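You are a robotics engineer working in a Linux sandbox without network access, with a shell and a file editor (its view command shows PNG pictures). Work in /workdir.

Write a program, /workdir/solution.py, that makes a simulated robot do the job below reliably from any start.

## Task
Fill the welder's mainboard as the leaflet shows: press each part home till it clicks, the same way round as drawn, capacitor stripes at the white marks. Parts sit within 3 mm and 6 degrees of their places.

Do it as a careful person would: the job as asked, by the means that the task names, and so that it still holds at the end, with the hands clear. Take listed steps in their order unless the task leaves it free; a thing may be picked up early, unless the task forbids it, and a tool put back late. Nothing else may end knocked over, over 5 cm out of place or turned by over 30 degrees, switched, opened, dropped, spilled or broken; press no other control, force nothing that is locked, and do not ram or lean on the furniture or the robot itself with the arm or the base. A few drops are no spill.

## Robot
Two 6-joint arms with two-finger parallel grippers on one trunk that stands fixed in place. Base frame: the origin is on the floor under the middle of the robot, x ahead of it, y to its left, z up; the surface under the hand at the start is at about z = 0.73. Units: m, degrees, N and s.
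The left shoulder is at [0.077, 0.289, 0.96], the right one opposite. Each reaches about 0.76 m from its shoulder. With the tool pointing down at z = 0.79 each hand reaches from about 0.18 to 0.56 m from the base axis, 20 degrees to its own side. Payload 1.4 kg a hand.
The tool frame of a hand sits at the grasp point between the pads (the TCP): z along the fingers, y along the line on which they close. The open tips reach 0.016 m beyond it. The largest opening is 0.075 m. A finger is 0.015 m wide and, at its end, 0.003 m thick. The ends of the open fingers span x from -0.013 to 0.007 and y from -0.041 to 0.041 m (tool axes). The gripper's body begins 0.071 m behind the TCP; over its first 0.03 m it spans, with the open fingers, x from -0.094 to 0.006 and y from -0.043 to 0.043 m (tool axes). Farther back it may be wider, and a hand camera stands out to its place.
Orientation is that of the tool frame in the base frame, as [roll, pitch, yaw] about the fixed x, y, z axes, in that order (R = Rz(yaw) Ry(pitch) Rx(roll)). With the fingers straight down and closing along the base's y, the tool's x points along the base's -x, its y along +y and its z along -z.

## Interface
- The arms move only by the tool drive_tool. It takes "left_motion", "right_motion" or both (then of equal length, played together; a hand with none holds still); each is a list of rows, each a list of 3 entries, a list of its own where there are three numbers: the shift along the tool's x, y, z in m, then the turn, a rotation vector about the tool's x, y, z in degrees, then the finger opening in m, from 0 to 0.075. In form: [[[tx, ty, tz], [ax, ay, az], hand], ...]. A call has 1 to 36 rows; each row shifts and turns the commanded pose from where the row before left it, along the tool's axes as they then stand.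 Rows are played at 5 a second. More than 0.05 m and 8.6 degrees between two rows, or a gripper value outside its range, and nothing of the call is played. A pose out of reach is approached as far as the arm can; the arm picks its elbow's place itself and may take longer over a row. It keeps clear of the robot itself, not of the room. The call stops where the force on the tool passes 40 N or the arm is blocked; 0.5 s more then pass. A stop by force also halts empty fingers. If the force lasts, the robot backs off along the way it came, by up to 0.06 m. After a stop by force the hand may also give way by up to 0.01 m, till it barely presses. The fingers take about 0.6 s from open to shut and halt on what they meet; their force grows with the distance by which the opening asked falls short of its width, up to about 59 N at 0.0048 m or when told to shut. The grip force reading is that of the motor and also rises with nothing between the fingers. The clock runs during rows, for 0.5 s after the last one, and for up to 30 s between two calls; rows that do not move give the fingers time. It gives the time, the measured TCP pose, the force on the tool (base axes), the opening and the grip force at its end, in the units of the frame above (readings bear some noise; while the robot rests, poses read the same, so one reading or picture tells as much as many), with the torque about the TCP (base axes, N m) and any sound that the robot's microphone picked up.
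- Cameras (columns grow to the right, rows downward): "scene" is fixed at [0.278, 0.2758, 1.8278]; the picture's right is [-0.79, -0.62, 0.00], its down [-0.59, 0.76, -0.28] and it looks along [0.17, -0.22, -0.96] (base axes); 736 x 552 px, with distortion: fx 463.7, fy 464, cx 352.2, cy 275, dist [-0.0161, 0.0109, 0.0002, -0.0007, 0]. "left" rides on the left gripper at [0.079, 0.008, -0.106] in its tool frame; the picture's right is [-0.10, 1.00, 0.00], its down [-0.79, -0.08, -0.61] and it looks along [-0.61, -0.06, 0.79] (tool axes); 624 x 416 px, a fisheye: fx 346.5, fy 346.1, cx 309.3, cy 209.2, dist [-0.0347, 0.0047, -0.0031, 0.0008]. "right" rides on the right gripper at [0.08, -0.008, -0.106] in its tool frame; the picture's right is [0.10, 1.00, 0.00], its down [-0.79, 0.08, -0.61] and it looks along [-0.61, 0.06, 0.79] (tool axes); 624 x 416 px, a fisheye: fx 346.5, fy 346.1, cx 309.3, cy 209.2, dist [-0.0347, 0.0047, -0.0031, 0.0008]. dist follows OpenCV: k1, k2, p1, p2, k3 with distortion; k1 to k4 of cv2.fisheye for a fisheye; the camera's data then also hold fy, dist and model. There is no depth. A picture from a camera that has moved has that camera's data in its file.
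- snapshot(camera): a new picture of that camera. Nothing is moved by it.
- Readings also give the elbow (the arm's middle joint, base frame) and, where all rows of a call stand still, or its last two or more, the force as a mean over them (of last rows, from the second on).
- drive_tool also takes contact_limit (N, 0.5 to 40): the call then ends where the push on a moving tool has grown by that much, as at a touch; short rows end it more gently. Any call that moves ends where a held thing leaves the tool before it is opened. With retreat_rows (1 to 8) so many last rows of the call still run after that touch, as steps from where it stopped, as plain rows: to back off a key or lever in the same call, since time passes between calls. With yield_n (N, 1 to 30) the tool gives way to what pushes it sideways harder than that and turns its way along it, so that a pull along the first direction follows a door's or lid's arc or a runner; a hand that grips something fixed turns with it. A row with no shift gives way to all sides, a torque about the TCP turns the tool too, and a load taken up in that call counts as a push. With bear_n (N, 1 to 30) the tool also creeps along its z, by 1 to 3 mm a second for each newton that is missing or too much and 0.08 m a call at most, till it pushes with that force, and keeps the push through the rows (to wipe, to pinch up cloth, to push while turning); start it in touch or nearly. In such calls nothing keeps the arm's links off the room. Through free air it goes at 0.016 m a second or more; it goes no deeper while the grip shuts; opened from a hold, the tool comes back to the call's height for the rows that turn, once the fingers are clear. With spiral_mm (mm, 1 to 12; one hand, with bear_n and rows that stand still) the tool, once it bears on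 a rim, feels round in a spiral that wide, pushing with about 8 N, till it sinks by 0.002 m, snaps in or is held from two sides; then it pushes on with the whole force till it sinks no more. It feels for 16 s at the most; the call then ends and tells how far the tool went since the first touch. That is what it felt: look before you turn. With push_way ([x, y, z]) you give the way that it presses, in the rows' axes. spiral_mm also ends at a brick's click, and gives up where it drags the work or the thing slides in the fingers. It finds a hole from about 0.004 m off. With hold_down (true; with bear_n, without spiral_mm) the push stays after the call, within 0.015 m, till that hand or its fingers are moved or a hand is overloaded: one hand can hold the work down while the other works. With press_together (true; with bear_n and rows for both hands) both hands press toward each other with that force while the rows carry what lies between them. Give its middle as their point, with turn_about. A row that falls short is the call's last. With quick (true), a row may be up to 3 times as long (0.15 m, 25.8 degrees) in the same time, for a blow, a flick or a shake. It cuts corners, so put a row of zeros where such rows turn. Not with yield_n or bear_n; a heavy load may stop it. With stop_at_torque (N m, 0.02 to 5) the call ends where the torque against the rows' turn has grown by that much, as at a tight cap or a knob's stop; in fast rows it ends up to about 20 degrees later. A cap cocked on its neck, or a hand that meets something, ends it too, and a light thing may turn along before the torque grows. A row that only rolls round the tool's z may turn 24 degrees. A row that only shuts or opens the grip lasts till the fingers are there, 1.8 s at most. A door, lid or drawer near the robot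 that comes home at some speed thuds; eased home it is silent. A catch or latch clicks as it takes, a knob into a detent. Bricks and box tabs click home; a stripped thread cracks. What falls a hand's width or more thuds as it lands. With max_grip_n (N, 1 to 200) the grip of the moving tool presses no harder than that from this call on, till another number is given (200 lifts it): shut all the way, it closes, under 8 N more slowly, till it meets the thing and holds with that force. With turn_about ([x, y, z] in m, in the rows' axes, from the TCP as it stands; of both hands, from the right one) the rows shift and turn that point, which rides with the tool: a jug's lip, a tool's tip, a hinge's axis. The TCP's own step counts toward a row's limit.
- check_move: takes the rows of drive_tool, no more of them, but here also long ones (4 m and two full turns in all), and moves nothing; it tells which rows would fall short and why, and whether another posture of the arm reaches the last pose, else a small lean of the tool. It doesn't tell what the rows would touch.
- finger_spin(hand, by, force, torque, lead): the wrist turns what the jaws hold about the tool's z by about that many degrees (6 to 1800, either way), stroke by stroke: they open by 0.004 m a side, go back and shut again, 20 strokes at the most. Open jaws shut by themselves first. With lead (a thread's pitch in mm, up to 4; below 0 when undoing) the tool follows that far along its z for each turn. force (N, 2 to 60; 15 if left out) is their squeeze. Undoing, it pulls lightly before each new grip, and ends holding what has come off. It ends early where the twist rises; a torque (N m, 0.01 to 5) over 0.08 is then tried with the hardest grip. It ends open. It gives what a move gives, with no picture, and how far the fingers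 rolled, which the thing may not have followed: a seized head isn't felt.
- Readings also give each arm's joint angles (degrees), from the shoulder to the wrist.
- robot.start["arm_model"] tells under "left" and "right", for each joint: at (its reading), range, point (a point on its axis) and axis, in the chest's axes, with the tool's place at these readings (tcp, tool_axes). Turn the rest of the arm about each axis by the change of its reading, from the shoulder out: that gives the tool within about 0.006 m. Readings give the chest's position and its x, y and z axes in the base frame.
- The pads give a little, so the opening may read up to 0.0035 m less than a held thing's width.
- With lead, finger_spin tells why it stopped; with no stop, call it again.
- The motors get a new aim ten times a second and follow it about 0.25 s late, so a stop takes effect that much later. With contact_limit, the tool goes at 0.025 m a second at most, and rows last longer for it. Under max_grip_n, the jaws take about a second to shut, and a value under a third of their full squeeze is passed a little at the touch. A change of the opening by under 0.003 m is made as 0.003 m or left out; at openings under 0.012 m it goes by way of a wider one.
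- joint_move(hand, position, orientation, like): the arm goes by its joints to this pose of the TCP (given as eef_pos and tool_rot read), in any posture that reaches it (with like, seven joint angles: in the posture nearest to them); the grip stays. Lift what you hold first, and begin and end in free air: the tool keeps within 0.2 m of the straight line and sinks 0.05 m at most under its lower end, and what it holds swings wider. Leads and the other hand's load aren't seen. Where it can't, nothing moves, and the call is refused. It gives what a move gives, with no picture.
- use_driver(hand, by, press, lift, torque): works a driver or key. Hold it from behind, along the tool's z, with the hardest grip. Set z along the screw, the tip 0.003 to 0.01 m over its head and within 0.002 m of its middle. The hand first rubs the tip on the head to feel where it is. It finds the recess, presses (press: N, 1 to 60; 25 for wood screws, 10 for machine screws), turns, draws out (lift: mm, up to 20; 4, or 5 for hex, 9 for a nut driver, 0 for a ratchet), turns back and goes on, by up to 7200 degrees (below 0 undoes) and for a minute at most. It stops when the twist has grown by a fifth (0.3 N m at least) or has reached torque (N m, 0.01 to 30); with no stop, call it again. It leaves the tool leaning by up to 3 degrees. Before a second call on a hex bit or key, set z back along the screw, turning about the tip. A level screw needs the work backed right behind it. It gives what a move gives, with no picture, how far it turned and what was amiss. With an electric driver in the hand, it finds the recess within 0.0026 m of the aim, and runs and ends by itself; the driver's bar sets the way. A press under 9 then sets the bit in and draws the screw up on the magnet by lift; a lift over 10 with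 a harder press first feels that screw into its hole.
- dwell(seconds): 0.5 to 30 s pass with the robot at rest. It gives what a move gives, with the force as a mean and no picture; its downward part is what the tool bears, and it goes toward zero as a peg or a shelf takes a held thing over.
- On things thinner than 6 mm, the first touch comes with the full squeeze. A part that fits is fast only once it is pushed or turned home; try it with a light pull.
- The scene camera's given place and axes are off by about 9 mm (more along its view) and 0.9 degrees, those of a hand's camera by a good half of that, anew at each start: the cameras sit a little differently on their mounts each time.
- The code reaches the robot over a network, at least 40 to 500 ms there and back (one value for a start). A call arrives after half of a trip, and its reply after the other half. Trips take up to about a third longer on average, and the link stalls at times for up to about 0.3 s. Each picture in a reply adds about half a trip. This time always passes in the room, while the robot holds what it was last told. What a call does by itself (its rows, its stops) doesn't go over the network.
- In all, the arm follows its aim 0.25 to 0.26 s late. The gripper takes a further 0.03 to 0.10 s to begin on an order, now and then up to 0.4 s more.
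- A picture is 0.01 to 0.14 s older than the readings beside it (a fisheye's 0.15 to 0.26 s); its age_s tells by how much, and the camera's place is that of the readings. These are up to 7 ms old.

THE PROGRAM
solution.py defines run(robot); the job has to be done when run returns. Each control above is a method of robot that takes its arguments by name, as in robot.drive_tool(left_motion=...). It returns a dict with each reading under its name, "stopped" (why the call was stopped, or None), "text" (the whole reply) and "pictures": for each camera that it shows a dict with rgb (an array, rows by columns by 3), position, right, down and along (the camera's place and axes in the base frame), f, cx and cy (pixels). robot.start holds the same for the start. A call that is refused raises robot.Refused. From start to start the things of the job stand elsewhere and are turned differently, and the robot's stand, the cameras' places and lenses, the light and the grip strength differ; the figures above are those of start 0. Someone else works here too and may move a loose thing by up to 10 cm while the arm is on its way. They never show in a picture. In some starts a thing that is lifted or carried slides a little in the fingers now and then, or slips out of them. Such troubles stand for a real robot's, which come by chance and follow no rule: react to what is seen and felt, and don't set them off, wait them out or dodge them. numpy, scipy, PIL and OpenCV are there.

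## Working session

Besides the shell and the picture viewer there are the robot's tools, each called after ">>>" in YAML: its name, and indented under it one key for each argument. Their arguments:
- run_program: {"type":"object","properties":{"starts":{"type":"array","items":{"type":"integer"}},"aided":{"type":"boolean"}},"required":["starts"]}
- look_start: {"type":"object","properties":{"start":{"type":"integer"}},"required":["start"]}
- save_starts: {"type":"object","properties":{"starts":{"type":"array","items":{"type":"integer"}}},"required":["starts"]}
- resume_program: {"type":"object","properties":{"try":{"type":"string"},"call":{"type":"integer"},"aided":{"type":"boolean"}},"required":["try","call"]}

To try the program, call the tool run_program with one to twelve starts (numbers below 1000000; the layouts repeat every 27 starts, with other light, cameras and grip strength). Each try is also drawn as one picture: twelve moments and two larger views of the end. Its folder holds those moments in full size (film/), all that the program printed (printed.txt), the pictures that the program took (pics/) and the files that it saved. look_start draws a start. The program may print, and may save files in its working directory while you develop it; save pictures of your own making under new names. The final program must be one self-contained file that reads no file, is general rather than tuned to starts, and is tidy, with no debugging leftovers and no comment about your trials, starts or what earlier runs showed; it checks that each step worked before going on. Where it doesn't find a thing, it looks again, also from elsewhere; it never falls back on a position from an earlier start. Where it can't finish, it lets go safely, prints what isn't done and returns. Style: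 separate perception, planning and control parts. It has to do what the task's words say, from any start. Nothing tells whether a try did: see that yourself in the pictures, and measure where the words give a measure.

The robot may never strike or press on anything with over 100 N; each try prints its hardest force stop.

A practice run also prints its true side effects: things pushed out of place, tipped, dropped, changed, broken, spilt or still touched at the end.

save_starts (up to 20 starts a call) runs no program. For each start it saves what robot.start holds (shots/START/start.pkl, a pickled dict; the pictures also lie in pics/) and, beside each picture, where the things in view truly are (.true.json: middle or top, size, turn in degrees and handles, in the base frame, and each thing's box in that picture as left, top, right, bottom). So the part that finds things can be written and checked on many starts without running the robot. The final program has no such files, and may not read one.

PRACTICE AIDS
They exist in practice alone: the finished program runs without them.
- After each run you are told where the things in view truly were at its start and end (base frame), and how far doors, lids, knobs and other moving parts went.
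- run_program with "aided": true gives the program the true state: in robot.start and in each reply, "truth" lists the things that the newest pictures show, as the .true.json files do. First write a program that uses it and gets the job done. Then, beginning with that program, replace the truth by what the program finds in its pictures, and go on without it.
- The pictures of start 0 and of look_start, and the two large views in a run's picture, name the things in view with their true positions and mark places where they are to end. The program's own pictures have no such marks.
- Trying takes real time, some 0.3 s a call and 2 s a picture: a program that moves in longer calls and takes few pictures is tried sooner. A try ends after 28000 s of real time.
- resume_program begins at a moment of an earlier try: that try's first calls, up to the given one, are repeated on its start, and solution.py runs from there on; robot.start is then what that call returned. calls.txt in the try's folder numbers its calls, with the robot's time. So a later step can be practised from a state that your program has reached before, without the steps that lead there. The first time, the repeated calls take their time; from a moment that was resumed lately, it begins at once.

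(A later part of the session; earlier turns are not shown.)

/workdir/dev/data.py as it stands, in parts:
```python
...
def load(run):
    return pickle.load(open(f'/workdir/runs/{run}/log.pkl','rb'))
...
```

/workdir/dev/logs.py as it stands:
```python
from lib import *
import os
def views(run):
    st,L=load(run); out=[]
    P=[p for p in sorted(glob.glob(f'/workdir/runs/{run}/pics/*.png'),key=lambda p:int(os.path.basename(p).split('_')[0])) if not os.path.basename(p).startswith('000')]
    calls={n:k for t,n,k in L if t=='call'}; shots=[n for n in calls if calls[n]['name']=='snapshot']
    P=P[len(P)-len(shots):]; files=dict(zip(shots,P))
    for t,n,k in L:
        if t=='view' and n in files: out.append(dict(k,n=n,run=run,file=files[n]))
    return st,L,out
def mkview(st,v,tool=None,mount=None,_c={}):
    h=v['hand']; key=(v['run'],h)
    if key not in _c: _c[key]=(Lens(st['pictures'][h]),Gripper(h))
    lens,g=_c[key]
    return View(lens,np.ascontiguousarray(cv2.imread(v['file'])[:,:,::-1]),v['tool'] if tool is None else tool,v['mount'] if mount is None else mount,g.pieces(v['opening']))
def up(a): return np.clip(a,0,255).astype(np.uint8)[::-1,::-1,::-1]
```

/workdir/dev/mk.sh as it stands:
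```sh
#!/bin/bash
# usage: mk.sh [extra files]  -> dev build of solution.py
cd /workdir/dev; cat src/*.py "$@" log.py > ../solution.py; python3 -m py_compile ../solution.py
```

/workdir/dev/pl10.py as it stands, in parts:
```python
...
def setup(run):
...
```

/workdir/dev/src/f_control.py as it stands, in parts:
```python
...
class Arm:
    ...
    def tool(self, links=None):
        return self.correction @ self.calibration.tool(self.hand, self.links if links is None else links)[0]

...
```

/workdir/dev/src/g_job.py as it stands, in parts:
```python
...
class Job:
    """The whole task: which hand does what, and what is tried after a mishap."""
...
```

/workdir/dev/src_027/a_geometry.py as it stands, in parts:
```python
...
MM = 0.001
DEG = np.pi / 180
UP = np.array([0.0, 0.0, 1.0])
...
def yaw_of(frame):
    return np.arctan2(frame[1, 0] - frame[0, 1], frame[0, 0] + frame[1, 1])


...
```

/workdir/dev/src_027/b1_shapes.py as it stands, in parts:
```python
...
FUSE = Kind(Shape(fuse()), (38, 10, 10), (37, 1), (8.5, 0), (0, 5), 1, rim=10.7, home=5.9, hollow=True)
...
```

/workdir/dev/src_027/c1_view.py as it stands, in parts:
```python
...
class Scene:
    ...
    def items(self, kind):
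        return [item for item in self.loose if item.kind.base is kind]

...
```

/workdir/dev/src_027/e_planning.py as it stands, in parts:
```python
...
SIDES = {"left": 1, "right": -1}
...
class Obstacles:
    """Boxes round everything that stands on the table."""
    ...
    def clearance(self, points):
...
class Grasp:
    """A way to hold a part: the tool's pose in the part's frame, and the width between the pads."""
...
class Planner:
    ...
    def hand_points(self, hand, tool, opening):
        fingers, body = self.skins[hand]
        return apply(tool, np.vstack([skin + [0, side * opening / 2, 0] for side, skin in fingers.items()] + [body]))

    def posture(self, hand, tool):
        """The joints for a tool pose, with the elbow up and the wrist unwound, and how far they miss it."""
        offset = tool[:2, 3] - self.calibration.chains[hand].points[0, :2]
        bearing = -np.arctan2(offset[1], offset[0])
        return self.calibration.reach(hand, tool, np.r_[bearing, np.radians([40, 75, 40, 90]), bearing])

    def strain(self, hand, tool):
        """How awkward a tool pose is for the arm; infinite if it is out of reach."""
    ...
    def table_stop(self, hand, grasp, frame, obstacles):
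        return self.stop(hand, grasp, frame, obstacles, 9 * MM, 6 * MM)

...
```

View /tmp/a.png

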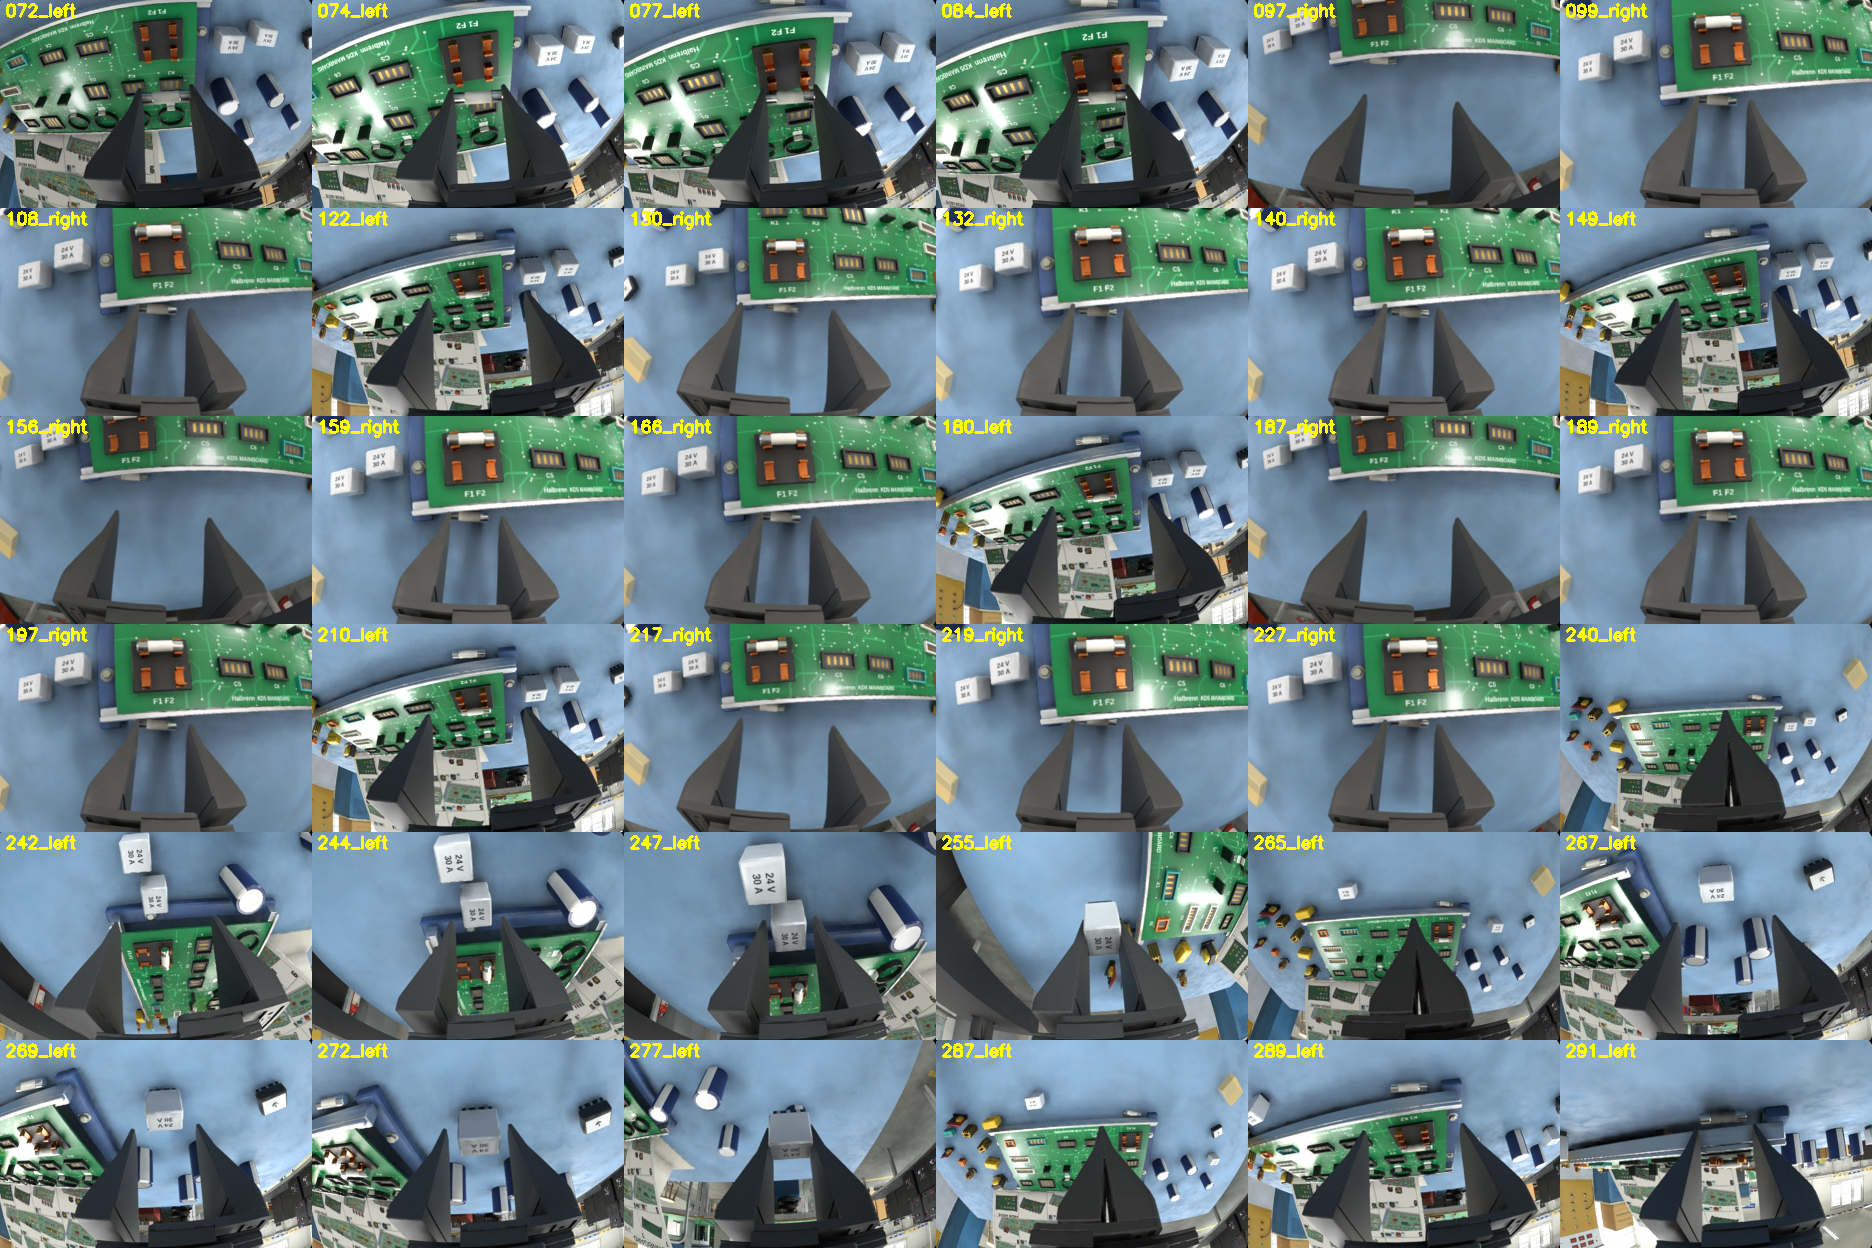

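View /tmp/ends.png

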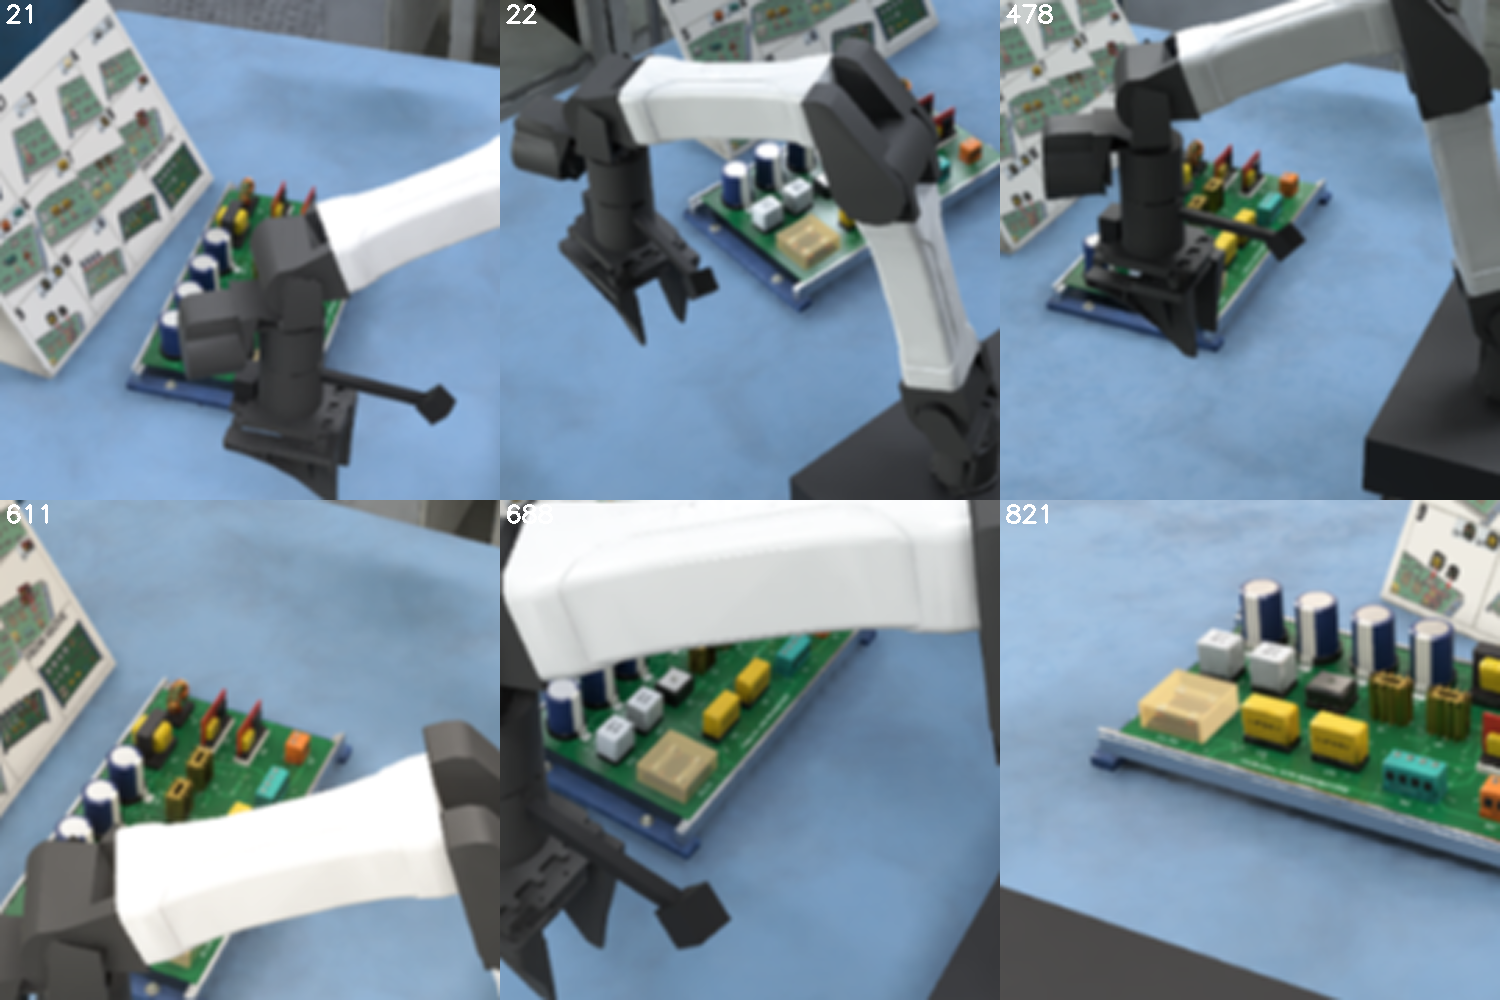

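```bash
cd /workdir/dev; cat > dv_2.py <<'E'


_fill = Job.fill
def _limited(self, place):
    if _N[0] > 420 or place.kind is not FUSE:
        return False
    return _fill(self, place)
Job.fill = _limited
ROUNDS = 7
E
./mk.sh dv_2.py
```

```text
(no output)
```

>>> run_program:
  starts: [20,47]
  aided: true

```text
start 20: the program ran to its end; ended at 783 s after 367 calls; force stops 0; side effects: none; picture: runs/028_start20/film.png
truly, at the start (base frame, m): bus capacitor middle [0.567, 0.24, 0.755], turned -122.0 degrees; bus capacitor middle [0.679, 0.31, 0.755], turned -103.0 degrees; bus capacitor middle [0.56, 0.325, 0.755], turned -95.0 degrees; bus capacitor middle [0.647, 0.43, 0.755], turned -109.0 degrees; auxiliary transformer middle [0.609, -0.225, 0.751], turned -72.0 degrees; mains choke middle [0.575, -0.333, 0.753], turned -85.0 degrees; plug-in relay middle [0.464, 0.28, 0.747], turned -91.0 degrees; plug-in relay middle [0.475, 0.232, 0.747], turned -90.0 degrees; diode bridge middle [0.462, 0.393, 0.739], turned -60.0 degrees; clip-on heat sink middle [0.466, -0.207, 0.748], turned -68.0 degrees; clip-on heat sink middle [0.419, -0.236, 0.748], turned -100.0 degrees; gate driver card middle [0.378, -0.262, 0.752], turned -104.0 degrees; gate driver card middle [0.482, -0.389, 0.752], turned -84.0 degrees; board fuse middle [0.416, 0.155, 0.735], turned -99.0 degrees; board fuse middle [0.373, 0.219, 0.735], turned -118.0 degrees; fuse cover middle [0.346, 0.401, 0.742], turned -128.0 degrees
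truly, at the end (base frame, m): bus capacitor middle [0.567, 0.24, 0.755], turned -122.0 degrees; bus capacitor middle [0.679, 0.31, 0.755], turned -103.0 degrees; bus capacitor middle [0.56, 0.325, 0.755], turned -95.0 degrees; bus capacitor middle [0.647, 0.43, 0.755], turned -109.0 degrees; auxiliary transformer middle [0.609, -0.225, 0.751], turned -72.0 degrees; mains choke middle [0.575, -0.333, 0.753], turned -85.0 degrees; plug-in relay middle [0.464, 0.28, 0.747], turned -91.0 degrees; plug-in relay middle [0.475, 0.232, 0.747], turned -90.0 degrees; diode bridge middle [0.462, 0.393, 0.739], turned -60.0 degrees; clip-on heat sink middle [0.466, -0.207, 0.748], turned -68.0 degrees; clip-on heat sink middle [0.419, -0.236, 0.748], turned -100.0 degrees; gate driver card middle [0.378, -0.262, 0.752], turned -104.0 degrees; gate driver card middle [0.482, -0.389, 0.752], turned -84.0 degrees; board fuse middle [0.426, 0.143, 0.735], turned -81.0 degrees; board fuse middle [0.482, 0.151, 0.772], turned -90.0 degrees; fuse cover middle [0.346, 0.401, 0.742], turned -128.0 degrees
Not seated: F2, F1 F2, D1, K2, K1, X1, X2, C5, C6, Q1, Q2, G1, G2, L1, T1, C4, C3, C2, C1
cpu 164 F2:no:plan F2:no:plan F2:no:plan F2:no:plan F2:no:plan F2:no:plan

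start 47: the program ran to its end; ended at 329 s after 171 calls; force stops 0; side effects: none; picture: runs/028_start47/film.png
truly, at the start (base frame, m): bus capacitor middle [0.567, 0.24, 0.755], turned -122.0 degrees; bus capacitor middle [0.679, 0.31, 0.755], turned -103.0 degrees; bus capacitor middle [0.56, 0.325, 0.755], turned -95.0 degrees; bus capacitor middle [0.647, 0.43, 0.755], turned -109.0 degrees; auxiliary transformer middle [0.609, -0.225, 0.751], turned -72.0 degrees; mains choke middle [0.575, -0.333, 0.753], turned -85.0 degrees; plug-in relay middle [0.464, 0.28, 0.747], turned -91.0 degrees; plug-in relay middle [0.475, 0.232, 0.747], turned -90.0 degrees; diode bridge middle [0.462, 0.393, 0.739], turned -60.0 degrees; clip-on heat sink middle [0.466, -0.207, 0.748], turned -68.0 degrees; clip-on heat sink middle [0.419, -0.236, 0.748], turned -100.0 degrees; gate driver card middle [0.378, -0.262, 0.752], turned -104.0 degrees; gate driver card middle [0.482, -0.389, 0.752], turned -84.0 degrees; board fuse middle [0.416, 0.155, 0.735], turned -99.0 degrees; board fuse middle [0.373, 0.219, 0.735], turned -118.0 degrees; fuse cover middle [0.346, 0.401, 0.742], turned -128.0 degrees
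truly, at the end (base frame, m): bus capacitor middle [0.567, 0.24, 0.755], turned -122.0 degrees; bus capacitor middle [0.679, 0.31, 0.755], turned -103.0 degrees; bus capacitor middle [0.56, 0.325, 0.755], turned -95.0 degrees; bus capacitor middle [0.647, 0.43, 0.755], turned -109.0 degrees; auxiliary transformer middle [0.609, -0.225, 0.751], turned -72.0 degrees; mains choke middle [0.575, -0.333, 0.753], turned -85.0 degrees; plug-in relay middle [0.464, 0.28, 0.747], turned -91.0 degrees; plug-in relay middle [0.392, 0.33, 0.747], turned -90.0 degrees; diode bridge middle [0.462, 0.393, 0.739], turned -60.0 degrees; clip-on heat sink middle [0.466, -0.207, 0.748], turned -68.0 degrees; clip-on heat sink middle [0.419, -0.236, 0.748], turned -100.0 degrees; gate driver card middle [0.378, -0.262, 0.752], turned -104.0 degrees; gate driver card middle [0.482, -0.389, 0.752], turned -84.0 degrees; board fuse middle [0.455, 0.151, 0.771], turned -90.0 degrees; board fuse middle [0.482, 0.151, 0.772], turned -90.0 degrees; fuse cover middle [0.346, 0.401, 0.742], turned -128.0 degrees
Not seated: F1 F2, D1, K2, K1, X1, X2, C5, C6, Q1, Q2, G1, G2, L1, T1, C4, C3, C2, C1
cpu 67 F2:1
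```

```bash
cd /workdir/runs; cut -c1-220 028_start20/say.txt; echo; cut -c1-220 028_start47/say.txt
```

```text
  10 mount right 0.8 [-8.1  8.  -8.3 -0.3 -2.1 -0.2]
  29 mount left 0.72 [ 3.   8.6 -9.3 -0.5 -0.6 -0. ]
  41 missing {}
  41 PLAN F1 left tilt 10 side -1 cost 0.0 [0.374 0.21  0.73 ] 
  43 look True True [] [ 1.5 -0.4  0.2  0.1  0.2  0.2] 0.92
  45 down [  1.   -0.1 -16.8  -0.   -0.3   0.2] [-0.3 -0.1 -0.   0.   0.   0.2] 0.92
  48 down [ 0.7 -0.3  0.9 -0.2 -0.2 -0.1] [ 0.5  0.4  0.   0.  -0.  -0.2] 0.89
  49 shut 36.9 38.0 [ 0.3  0.4  0.6 -0.2 -0.1 -0.3]
  50 down [ 0.9 -0.3  1.3 -0.1 -0.3  0. ] [-1.2  0.2 -0.  -0.  -0.   0.1] 0.92
  55 hover  [ 0.8 -0.6 25.7] [ 0.2  8.8 -0. ] b0.77 p0.44 0.1  
  57 hover  [ 1.8 -0.2 11.6] [ 0.2 10.1 -1.7] b0.78 p0.46 -0.4  
  58 aim    [ 2.2 -0.9 10. ] [-0.4  8.8 -0.2]   
  60 touch  [-0.6 -1.1  4. ] [-0.8  9.   0.2]   
  63 sweep  [-0.7 -1.6  3.1] [-1.1  7.9  1.3] b0.76 p0.47 -0.1  
  64 heard  snap
  64 F6     [-0.2 -0.9  2.4] [0.2 0.3 0.4]  SNAP F4.9
  65 RESULT F1 0
  67 PLAN F2 right tilt -30 side 0 cost 31.6 [0.416 0.145 0.73 ] DETOUR fuse h170 -> fuse [0.36 0.12] h178 t-30
  73 look True True [] [ 0.5  0.3  1.2  0.1  0.  -1.6] 0.54
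  74 out of step [-0.7  0.5  0.7 -2.8 -1.4 -1.5]
  75 down [  5.    2.6 -26.5   1.2   0.6   0.7] [ 0.  -0.5  0.   0.   0.   0.2] 0.59
  76 out of step [-0.7  1.1  0.1 -2.5 -1.3 -1.3]
  77 out of step [-0.7  1.1  0.2 -2.5 -1.3 -1.2]
  78 out of step [-0.7  1.1 -0.  -2.4 -1.3 -1.2]
  79 out of step [-0.7  1.1  0.  -2.4 -1.3 -1.2]
  79 PLAN F2 right tilt -30 side 0 cost 34.4 [0.416 0.145 0.731] DETOUR fuse h168 -> fuse [0.36 0.12] h178 t-30
  84 look True True [('cover', array([0.351, 0.398, 0.73 ]))] [ 0.1 -0.  -0.8 -0.   0.1  3. ] 0.56
  86 down [  4.9  -2.2 -23.1   0.1  -0.4  -0.4] [-0.6 -0.1  0.  -0.   0.  -1.3] 0.55
  87 out of step [-0.6  0.6  0.7 -1.5 -0.1 -0. ]
  90 PLAN F2 left tilt 45 side -1 cost 36.0 [0.415 0.145 0.73 ] 
  98 look True True [] [ 0.5 -0.2 -1.3  0.   0.2 -0.6] 0.83
 100 down [  3.5  -1.4 -15.8  -0.4  -0.9   0. ] [-4.8 -0.3 -0.6  0.1 -0.2 -0.6] 0.59
 103 down [-2.3  1.7  1.1  0.1  0.2 -0. ] [-1.4  0.3 -0.5 -0.1 -0.1  0.2] 0.49
 106 shut 0.0 38.0 [ 0.2  1.7 -0.1 -0.1 -1.   0.7]
 107 PLAN F2 left tilt 40 side -1 cost 15.6 [0.409 0.145 0.727] 
 110 look False False [] [0. 0. 0. 0. 0. 0.] 0.83
 113 search left (0.33, 0.08, 0.95, 0, 0) []
 115 search left (0.43, 0.2, 0.95, -25, 8) []
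 117 search left (0.34, 0.27, 0.95, 0, 0) []
 118 out of step [-0.   0.8 -0.7  3.4 -0.1  0.1]
 119 search left (0.46, 0.05, 0.94, 0, 5) []
 123 search left (0.5, 0.3, 0.94, 0, 8) []
 125 search left (0.42, 0.38, 0.96, 25, 5) []
 127 search left (0.33, 0.46, 0.95, 0, 0) []
 129 search left (0.49, 0.47, 0.94, 0, 8) []
 134 search right (0.33, 0.08, 0.95, 0, 0) []
 135 out of step [-0.1 -0.2 -0.9  3.3 -0.2 -0. ]
 136 search right (0.46, 0.05, 0.94, 0, 5) []
 140 search right (0.43, 0.2, 0.95, -25, 8) []
 142 search right (0.34, 0.27, 0.95, 0, 0) []
 144 search right (0.5, 0.3, 0.94, 0, 8) []
 146 search right (0.42, 0.38, 0.96, 25, 5) []
 148 search right (0.33, 0.46, 0.95, 0, 0) []
 149 out of step [ 0.3 -2.1  2.7  1.   0.   0.2]
 150 search right (0.49, 0.47, 0.94, 0, 8) []
 150 RESULT F2 no plan
 157 search left (0.33, 0.08, 0.95, 0, 0) []
 159 search left (0.43, 0.2, 0.95, -25, 8) []
 161 search left (0.34, 0.27, 0.95, 0, 0) []
 162 out of step [0.1 0.5 0.1 3.4 0.4 0.1]
 163 search left (0.46, 0.05, 0.94, 0, 5) []
 167 search left (0.5, 0.3, 0.94, 0, 8) []
 169 search left (0.42, 0.38, 0.96, 25, 5) []
 171 search left (0.33, 0.46, 0.95, 0, 0) []
 173 search left (0.49, 0.47, 0.94, 0, 8) []
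 178 search right (0.33, 0.08, 0.95, 0, 0) []
 179 out of step [ 0.1 -0.5  0.7  3.8 -0.   0.1]
 180 search right (0.46, 0.05, 0.94, 0, 5) []
 184 search right (0.43, 0.2, 0.95, -25, 8) []
 186 search right (0.34, 0.27, 0.95, 0, 0) []
 188 search right (0.5, 0.3, 0.94, 0, 8) []
 190 search right (0.42, 0.38, 0.96, 25, 5) []
 192 search right (0.33, 0.46, 0.95, 0, 0) []
 193 out of step [-0.   0.7 -1.5  1.1  0.  -0.4]
 194 search right (0.49, 0.47, 0.94, 0, 8) []
 194 RESULT F2 no plan
 200 out of step [ 0.1 -0.4  0.8  2.5  0.1  0.1]
 201 search left (0.46, 0.05, 0.94, 0, 5) []
 205 search left (0.33, 0.08, 0.95, 0, 0) []
 207 search left (0.43, 0.2, 0.95, -25, 8) []
 209 search left (0.34, 0.27, 0.95, 0, 0) []
 211 search left (0.5, 0.3, 0.94, 0, 8) []
 213 search left (0.42, 0.38, 0.96, 25, 5) []
 215 search left (0.49, 0.47, 0.94, 0, 8) []
 217 search left (0.33, 0.46, 0.95, 0, 0) []
 221 out of step [-0.2 -0.6  0.6  2.9 -0.2 -0.2]
 222 search right (0.46, 0.05, 0.94, 0, 5) []
 226 search right (0.33, 0.08, 0.95, 0, 0) []
 228 search right (0.43, 0.2, 0.95, -25, 8) []
 230 search right (0.34, 0.27, 0.95, 0, 0) []
 232 search right (0.5, 0.3, 0.94, 0, 8) []
 234 search right (0.42, 0.38, 0.96, 25, 5) []
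 236 search right (0.49, 0.47, 0.94, 0, 8) []
 238 search right (0.33, 0.46, 0.95, 0, 0) []
 238 RESULT F2 no plan
 242 out of step [-0.  -0.1 -0.1  3.   0.2 -0.1]
 243 search left (0.46, 0.05, 0.94, 0, 5) []
 247 search left (0.33, 0.08, 0.95, 0, 0) []
 249 search left (0.43, 0.2, 0.95, -25, 8) []
 251 search left (0.34, 0.27, 0.95, 0, 0) []
 253 search left (0.5, 0.3, 0.94, 0, 8) []
 255 search left (0.42, 0.38, 0.96, 25, 5) []
 257 search left (0.49, 0.47, 0.94, 0, 8) []
 259 search left (0.33, 0.46, 0.95, 0, 0) []
 263 out of step [-0.1 -1.4  1.7  3.1  0.1 -0.2]
 264 search right (0.46, 0.05, 0.94, 0, 5) []
 268 search right (0.33, 0.08, 0.95, 0, 0) []
 270 search right (0.43, 0.2, 0.95, -25, 8) []
 272 search right (0.34, 0.27, 0.95, 0, 0) []
 274 search right (0.5, 0.3, 0.94, 0, 8) []
 276 search right (0.42, 0.38, 0.96, 25, 5) []
 278 search right (0.49, 0.47, 0.94, 0, 8) []
 280 search right (0.33, 0.46, 0.95, 0, 0) []
 280 RESULT F2 no plan
 284 out of step [ 0.2 -0.1  0.8  2.9  0.1 -0.1]
 285 search left (0.46, 0.05, 0.94, 0, 5) []
 289 search left (0.33, 0.08, 0.95, 0, 0) []
 291 search left (0.43, 0.2, 0.95, -25, 8) []
 293 search left (0.34, 0.27, 0.95, 0, 0) []
 295 search left (0.5, 0.3, 0.94, 0, 8) []
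 297 search left (0.42, 0.38, 0.96, 25, 5) []
 299 search left (0.49, 0.47, 0.94, 0, 8) []
 301 search left (0.33, 0.46, 0.95, 0, 0) []
 305 out of step [-0.1  0.7 -0.4  2.8  0.2 -0.1]
 306 search right (0.46, 0.05, 0.94, 0, 5) []
 310 search right (0.33, 0.08, 0.95, 0, 0) []
 312 search right (0.43, 0.2, 0.95, -25, 8) []
 314 search right (0.34, 0.27, 0.95, 0, 0) []
 316 search right (0.5, 0.3, 0.94, 0, 8) []
 318 search right (0.42, 0.38, 0.96, 25, 5) []
 320 search right (0.49, 0.47, 0.94, 0, 8) []
 322 search right (0.33, 0.46, 0.95, 0, 0) []
 322 RESULT F2 no plan
 326 out of step [-0.3  1.1 -2.2  4.1 -0.  -0.2]
 327 search left (0.46, 0.05, 0.94, 0, 5) []
 331 search left (0.33, 0.08, 0.95, 0, 0) []
 333 search left (0.43, 0.2, 0.95, -25, 8) []
 335 search left (0.34, 0.27, 0.95, 0, 0) []
 337 search left (0.5, 0.3, 0.94, 0, 8) []
 339 search left (0.42, 0.38, 0.96, 25, 5) []
 340 out of step [-0.1 -0.2  1.6 -0.1 -0.1 -0.2]
 341 search left (0.49, 0.47, 0.94, 0, 8) []
 345 search left (0.33, 0.46, 0.95, 0, 0) []
 349 out of step [-0.2  0.3 -0.5  2.8 -0.  -0.2]
 350 search right (0.46, 0.05, 0.94, 0, 5) []
 354 search right (0.33, 0.08, 0.95, 0, 0) []
 356 search right (0.43, 0.2, 0.95, -25, 8) []
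 358 search right (0.34, 0.27, 0.95, 0, 0) []
 360 search right (0.5, 0.3, 0.94, 0, 8) []
 362 search right (0.42, 0.38, 0.96, 25, 5) []
 364 search right (0.49, 0.47, 0.94, 0, 8) []
 366 search right (0.33, 0.46, 0.95, 0, 0) []
 366 RESULT F2 no plan

  10 mount right 0.77 [ 1.6  8.4  3.8 -0.5 -0.8 -0. ]
  29 mount left 0.68 [ 5.  -1.9 -4.9  0.1  0.1 -0.4]
  41 missing {}
  41 PLAN F1 left tilt 10 side -1 cost 0.0 [0.374 0.209 0.728] 
  43 look True True [] [ 2.  -0.3  1.2  0.1  0.2 -0.1] 0.85
  45 down [  2.6  -0.3 -16.3  -0.2  -0.3   0.1] [ 0.1 -9.1  0.   0.   0.   0. ] 0.0
  45 PLAN F1 left tilt 5 side -1 cost 1.5 [0.375 0.209 0.73 ] 
  48 look False False [] [0. 0. 0. 0. 0. 0.] 0.85
  51 search left (0.34, 0.27, 0.95, 0, 0) [('fuse', array([0.308, 0.254, 0.728]), -120, 0.84)]
  51 PLAN F1 left tilt 5 side -1 cost 1.9 [0.308 0.254 0.728] 
  53 look True True [] [ 1.2 -1.   1.5  0.1  0.2  0.7] 0.84
  55 down [  1.4   0.3 -17.1   0.2  -0.2   0.3] [ 0.2  0.5 -0.1  0.1  0.  -0.9] 0.9
  58 down [ 2.4  0.   1.1 -0.1 -0.6 -0.1] [-0.5  0.1  0.1 -0.   0.2  0.4] 0.89
  60 shut 36.8 38.0 [-1.4  0.6 -1.1 -0.1  0.3  0.1]
  61 down [-1.1  1.3 -1.1  0.2  0.2  0. ] [-0.3 -0.4 -0.   0.   0.1  0.7] 0.87
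  66 hover  [ 2.3 -0.1 26.5] [ 0.3  9.2 -0.7] b0.80 p0.51 -0.1  
  68 hover  [ 2.9  1.2 14.8] [0.4 8.4 0.4] b0.80 p0.43 -0.1  
  73 aim    [ 0.9 -1.3  6. ] [-0.5  8.6 -0.1]   
  75 touch  [ 2.8 -0.5  4.2] [-0.1  8.6 -0.3]   
  78 sweep  [-1.  -0.3  2.8] [-0.6  8.6 -0.4] b0.79 p0.49 -0.2  
  79 heard  snap
  79 F6     [-0.7  0.4  1. ] [0.2 0.3 0.2]  SNAP F4.6
  80 RESULT F1 0
  84 search left (0.33, 0.08, 0.95, 0, 0) [('fuse', array([0.416, 0.144, 0.727]), -101, 0.87)]
  84 PLAN F2 left tilt 0 side 0 cost 1.1 [0.481 0.221 0.726] DETOUR relay h-92 -> relay [0.4  0.32] h-92 t0
  86 look True True [] [-2.8 -3.8  0.9 -0.   0.2  0.5] 0.93
  88 down [  1.1  -0.7 -31.6   0.2   0.2   0. ] [ 0.4  0.5  0.7 -0.5  0.6 -0.3] 0.89
  90 down [ 2.9 -0.5 -2.  -0.  -0.4 -0. ] [0.6 0.3 0.6 0.1 0.5 1.5] 0.83
  92 shut 23.3 24.0 [-1.7 -0.4 -1.1 -0.2  1.  -0.3]
 100 set down [-0.5  0.9  0.4  0.1  0.1  0.2] p0.60 -0.4 [0.2, -0.1, 1.9]
 104 search left (0.33, 0.08, 0.95, 0, 0) [('fuse', array([0.418, 0.143, 0.727]), -99, 0.92)]
 104 PLAN F2 right tilt -30 side 0 cost 30.2 [0.418 0.143 0.727] DETOUR fuse h171 -> fuse [0.36 0.12] h178 t-30
 110 look True True [] [-1.6  1.3  1.6  0.1  0.1 -1.9] 0.6
 112 down [  5.2  -3.  -24.2  -0.1  -0.1  -0.2] [ 0.1 -0.3  0.  -0.   0.   0.8] 0.46
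 122 search left (0.33, 0.08, 0.95, 0, 0) [('fuse', array([0.416, 0.144, 0.727]), -99, 0.87)]
 122 PLAN F2 left tilt 45 side -1 cost 34.2 [0.416 0.144 0.727] 
 124 look True True [] [-0.3 -1.7  1.9  0.1  0.2 -1.1] 0.69
 126 down [  2.3  -1.7 -18.3  -0.3  -0.8  -0.2] [-4.3  1.1 -0.2  0.1 -0.2  0. ] 0.7
 130 down [-0.7 -0.   0.7  0.1  0.2 -0.1] [-0.4 -0.7 -0.2 -0.  -0.1  0.1] 0.54
 131 shut 36.8 38.0 [-2.9  1.4  1.2  0.4  0.7  0.2]
 132 down [-1.2 -0.6  0.   0.1  0.2 -0.1] [ 0.9  1.   0.2 -0.3 -0.   0.7] 0.53
 137 hover  [ 0.6 -1.1 24.2] [-0.3  8.2  0.1] b0.69 p0.61 -0.2  
 139 hover  [ 0.7  0.1 14.2] [ 0.2 10.1 -0. ] b0.69 p0.70 1.2  
 141 aim    [ 3.1 -0.4  8.8] [-0.3  9.2  0. ]   
 143 touch  [ 3.5 -2.   6. ] [-0.6  9.4 -0.2]   
 146 sweep  [ 2.4 -1.3  5.9] [-0.8  6.8 -0.2] b0.70 p0.41 -0.3  
 149 sweep  [-29.5   8.    4.4] [-0.6  9.9  3.3] b0.73 p0.59 -0.2  
 150 end    [-29.4   7.9   4.4] [-0.6  9.8  3.3] b0.73 p0.59 -0.1  
 154 hover  [-0.7 -4.  22.8] [-0.6  6.8  0.7] b0.70 p0.66 -0.1  
 156 hover  [-0.3 -2.8 10.1] [-0.5 11.7 -0.8] b0.70 p0.56 0.3  
 158 aim    [ 2.8 -1.5  7.8] [-0.   8.5  0.2]   
 160 touch  [ 1.  -2.6  4.1] [-0.5  8.8  0.2]   
 163 sweep  [ 3.2 -2.   5.1] [-0.3  6.9 -0.4] b0.69 p0.40 -0.5  
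 166 sweep  [ 2.9 -1.8  5.5] [-0.2  7.8 -1.4] b0.71 p0.44 0.0  
 167 heard  snap
 167 F6     [-0.1 -3.6 -0.4] [-0.4  0.7  0.6]  SNAP F4.9
 168 RESULT F2 1
```

```bash
cd /workdir/runs; python3 - <<'E'
import glob,cv2,numpy as np,json
fs=sorted(glob.glob('027_start20/pics/*.png'),key=lambda f:int(f.split('/')[-1].split('_')[0]))
fs=[f for f in fs if 286<=int(f.split('/')[-1].split('_')[0])][:24]
T=[]
for f in fs:
    im=cv2.resize(cv2.imread(f),(312,208),interpolation=cv2.INTER_AREA); cv2.putText(im,f.split('/')[-1][:-4],(5,16),0,.55,(0,255,255),2); T.append(im)
    d=json.load(open(f[:-3]+'json')); print(f.split('/')[-1],np.round(d['position'],3),np.round(d['along'],2))
cv2.imwrite('/tmp/a.png',np.vstack([np.hstack(T[i:i+6]) for i in range(0,len(T),6)]))
E
sed -n '222,300p' 027_start20/calls.txt | tr '\n' ';'
cd ../dev; cat > pl12.py <<'E'
from pl10 import *
pl,sc=setup('028_start20')
item=min(sc.items(FUSE),key=lambda i:-i.frame[0,3]); print(item.frame[:3,3],yaw_of(item.frame)/DEG, sc.board[:3,3],yaw_of(sc.board)/DEG)
sc.loose=[i for i in sc.loose if i is item or i.kind is not FUSE]
ob=Obstacles(sc,[item])
for hand in SIDES:
  for heading in (90,270):
    for tilt in range(-50,60,10):
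        g=Grasp(FUSE,heading*DEG,tilt*DEG); tool=item.frame@g.tool
        pts=pl.hand_points(hand,tool,g.width+8*MM)
        print(hand,heading,tilt,'strain %.1f'%pl.strain(hand,tool),'clear %.1f'%(ob.clearance(pts)/MM),'path %.1f'%(min(ob.clearance(pts+UP*h*MM) for h in range(0,36,5))/MM),'low %.1f'%(((pts[:,2]-.07*np.linalg.norm(pts-tool[:3,3],axis=1)).min()-item.frame[2,3])/MM),'cost %.1f'%pl.table_stop(hand,g,item.frame,ob).cost,(pl.posture(hand,tool)[0]/DEG).round())
print(pl.calibration.chains['left'].limits/DEG)
E
python3 pl12.py
```

```text
287_left.png [0.251 0.096 1.06 ] [ 0.57 -0.04 -0.82]
289_left.png [0.291 0.182 0.873] [ 0.85 -0.16 -0.5 ]
291_left.png [0.276 0.187 0.78 ] [ 0.96 -0.22 -0.19]
303_left.png [0.295 0.181 0.876] [ 0.86 -0.19 -0.48]
305_left.png [0.277 0.185 0.786] [ 0.96 -0.21 -0.16]
314_left.png [0.293 0.182 0.876] [ 0.85 -0.19 -0.48]
316_left.png [0.276 0.188 0.783] [ 0.96 -0.23 -0.18]
324_left.png [0.29  0.183 0.876] [ 0.85 -0.2  -0.48]
326_left.png [0.276 0.186 0.782] [ 0.96 -0.22 -0.18]
333_left.png [0.295 0.183 0.877] [ 0.85 -0.2  -0.48]
336_left.png [0.279 0.184 0.795] [ 0.94 -0.19 -0.27]
344_left.png [0.293 0.183 0.876] [ 0.85 -0.19 -0.48]
346_left.png [0.276 0.188 0.783] [ 0.96 -0.22 -0.17]
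355_left.png [0.291 0.185 0.88 ] [ 0.85 -0.2  -0.49]
357_left.png [0.276 0.187 0.782] [ 0.96 -0.22 -0.17]
364_left.png [0.29  0.184 0.879] [ 0.85 -0.2  -0.49]
367_left.png [0.276 0.186 0.785] [ 0.96 -0.22 -0.18]
371_left.png [0.277 0.183 0.761] [ 0.96 -0.22 -0.15]
373_left.png [0.278 0.183 0.761] [ 0.97 -0.21 -0.15]
376_left.png [0.316 0.158 0.86 ] [ 0.98 -0.06 -0.16]
378_left.png [0.316 0.149 0.828] [ 0.99 -0.04 -0.16]
380_left.png [0.315 0.151 0.814] [ 0.99 -0.03 -0.16]
386_left.png [0.315 0.157 0.806] [ 0.98 -0.04 -0.19]
393_left.png [0.354 0.336 0.881] [ 0.77  0.4  -0.49]
222 532.0 s drive_tool;223 532.4 s snapshot;224 541.2 s drive_tool;225 541.5 s snapshot;226 547.9 s drive_tool;227 548.2 s snapshot;228 550.6 s drive_tool;229 551.0 s snapshot;230 552.8 s drive_tool;231 554.5 s drive_tool;232 557.7 s drive_tool;233 560.6 s drive_tool;234 560.9 s snapshot;235 564.4 s drive_tool;236 566.1 s drive_tool;237 568.5 s drive_tool;238 570.4 s drive_tool;239 571.8 s drive_tool;240 574.1 s drive_tool;241 576.9 s drive_tool;242 582.5 s drive_tool;243 582.8 s snapshot;244 588.6 s drive_tool;245 588.9 s snapshot;246 604.4 s drive_tool;247 604.8 s snapshot;248 606.8 s drive_tool;249 608.4 s drive_tool;250 610.0 s drive_tool;251 611.6 s drive_tool;252 613.5 s drive_tool;253 614.7 s drive_tool;254 617.8 s drive_tool;255 618.8 s joint_move;256 620.3 s dwell;257 624.5 s drive_tool;258 624.8 s snapshot;259 639.2 s drive_tool;260 639.5 s snapshot;261 641.8 s drive_tool;262 644.5 s drive_tool;263 645.7 s drive_tool;264 648.6 s drive_tool;265 649.6 s joint_move;266 651.0 s dwell;267 655.3 s drive_tool;268 655.7 s snapshot;269 670.0 s drive_tool;270 670.2 s snapshot;271 672.1 s drive_tool;272 673.4 s drive_tool;273 676.5 s drive_tool;274 677.6 s joint_move;275 679.0 s dwell;276 683.4 s drive_tool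;277 683.7 s snapshot;278 697.0 s drive_tool;279 697.3 s snapshot;280 699.2 s drive_tool;281 700.5 s drive_tool;282 703.3 s drive_tool;283 704.4 s joint_move;284 705.8 s dwell;285 710.3 s drive_tool;286 710.5 s snapshot;287 723.7 s drive_tool;288 724.0 s snapshot;289 725.8 s drive_tool;290 727.6 s drive_tool;291 728.8 s drive_tool;292 731.9 s drive_tool;293 732.9 s joint_move;294 734.4 s dwell;295 738.7 s drive_tool;296 739.0 s snapshot;297 752.5 s drive_tool;298 752.8 s snapshot;299 754.8 s drive_tool;300 757.1 s drive_tool;[0.42 0.15 0.73] -98.28098738919297 [0.53 0.01 0.76] -91.3369110560524
left 90 -50 strain inf clear -4.9 path -5.9 low -21.6 cost inf [17. 94. 25. 91. 81. 10.]
left 90 -40 strain inf clear -5.2 path -5.9 low -1.6 cost inf [17. 91. 25. 91. 83. 10.]
left 90 -30 strain inf clear -2.4 path -2.5 low -1.4 cost inf [18. 88. 25. 91. 84. 10.]
left 90 -20 strain 2.4 clear -2.1 path -2.1 low -1.4 cost inf [18. 73. 47. 82. 86. 11.]
left 90 -10 strain 0.0 clear -2.1 path -2.1 low -1.5 cost inf [18. 60. 70. 62. 88. 12.]
left 90 0 strain 0.0 clear -1.7 path -2.0 low -1.5 cost inf [19. 49. 88. 45. 89. 13.]
left 90 10 strain 0.0 clear -1.4 path -1.7 low -1.5 cost inf [ 20.  41. 103.  29.  92.  14.]
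left 90 20 strain 0.0 clear -2.1 path -2.1 low -1.5 cost inf [ 21.  35. 116.  12.  94.  14.]
left 90 30 strain 0.0 clear -0.7 path -1.8 low -1.5 cost inf [ 23.  30. 128.  -5.  97.  15.]
left 90 40 strain 0.0 clear 0.6 path 0.4 low -1.5 cost inf [ 24.  29. 138. -24. 100.  15.]
left 90 50 strain 0.3 clear 4.2 path 1.8 low -11.5 cost inf [ 26.  32. 147. -45. 104.  14.]
left 270 -50 strain inf clear 4.3 path 1.7 low -21.9 cost inf [-48.  74. 174. -85.  40. 119.]
left 270 -40 strain inf clear 3.5 path 0.2 low -2.0 cost inf [-42.  52. 172. -58.  48. 119.]
left 270 -30 strain inf clear 2.5 path -0.7 low -1.4 cost inf [-35.  33. 164. -27.  55. 119.]
left 270 -20 strain inf clear 2.0 path -1.2 low -1.5 cost inf [-29.  28. 154.  -6.  62. 119.]
left 270 -10 strain inf clear 1.8 path -1.2 low -1.5 cost inf [-25.  28. 143.  10.  67. 119.]
left 270 0 strain inf clear -1.8 path -1.8 low -1.6 cost inf [-21.  31. 132.  25.  72. 119.]
left 270 10 strain inf clear -1.3 path -2.2 low -1.5 cost inf [-18.  35. 120.  39.  77. 119.]
left 270 20 strain inf clear -2.9 path -2.9 low -1.5 cost inf [-15.  42. 106.  53.  81. 119.]
left 270 30 strain inf clear -3.8 path -3.8 low -1.5 cost inf [-11.  51.  90.  68.  84. 119.]
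left 270 40 strain inf clear -3.7 path -3.7 low -1.5 cost inf [ -8.  63.  70.  85.  86. 119.]
left 270 50 strain inf clear -3.7 path -3.7 low -11.1 cost inf [ -6.  68.  65.  91.  89. 119.]
right 90 -50 strain inf clear -4.9 path -5.9 low -21.6 cost inf [40. 87. 24. 86. 52. 49.]
right 90 -40 strain inf clear -5.2 path -5.9 low -1.6 cost inf [41. 84. 24. 86. 59. 50.]
right 90 -30 strain inf clear -2.2 path -2.5 low -1.4 cost inf [42. 81. 24. 86. 66. 51.]
right 90 -20 strain inf clear -2.1 path -2.1 low -1.4 cost inf [44. 79. 24. 86. 74. 53.]
right 90 -10 strain inf clear -2.1 path -2.1 low -1.5 cost inf [47. 76. 24. 86. 82. 56.]
right 90 0 strain inf clear -1.7 path -2.0 low -1.5 cost inf [50. 81. 24. 66. 89. 58.]
right 90 10 strain inf clear -1.4 path -1.7 low -1.5 cost inf [52. 80. 24. 63. 98. 59.]
right 90 20 strain inf clear -2.1 path -2.1 low -1.5 cost inf [ 55.  80.  24.  60. 107.  60.]
right 90 30 strain inf clear -0.7 path -1.8 low -1.5 cost inf [ 58.  81.  24.  58. 116.  62.]
right 90 40 strain inf clear 0.6 path 0.4 low -1.5 cost inf [ 61.  73.  44.  43. 126.  62.]
right 90 50 strain inf clear 4.2 path 1.8 low -11.5 cost inf [ 64.  69.  55.  31. 135.  62.]
right 270 -50 strain inf clear 4.3 path 1.7 low -21.9 cost inf [  70.   77.   57.   29.  137. -110.]
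right 270 -40 strain inf clear 3.5 path 0.2 low -2.0 cost inf [  68.   75.   53.   37.  127. -109.]
right 270 -30 strain inf clear 2.5 path -0.7 low -1.4 cost inf [  66.   75.   47.   46.  117. -109.]
right 270 -20 strain inf clear 2.0 path -1.2 low -1.5 cost inf [  63.   78.   36.   57.  108. -111.]
right 270 -10 strain inf clear 1.8 path -1.2 low -1.5 cost inf [  60.   82.   24.   67.   98. -113.]
right 270 0 strain inf clear -1.8 path -1.8 low -1.6 cost inf [  57.   81.   24.   70.   89. -116.]
right 270 10 strain inf clear -1.3 path -2.2 low -1.5 cost inf [  55.   76.   24.   86.   81. -117.]
right 270 20 strain inf clear -2.9 path -2.9 low -1.5 cost inf [  53.   80.   24.   76.   73. -117.]
right 270 30 strain inf clear -3.8 path -3.8 low -1.5 cost inf [  51.   78.   24.   86.   66. -117.]
right 270 40 strain inf clear -3.7 path -3.7 low -1.5 cost inf [  50.   80.   24.   86.   58. -117.]
right 270 50 strain inf clear -3.7 path -3.7 low -11.1 cost inf [ 20. 118.  24.  86.  52. 119.]
[[-148.  -88.   25.  -88.    2. -118.]
 [ 173.  118.  175.   88.  178.  118.]]
```

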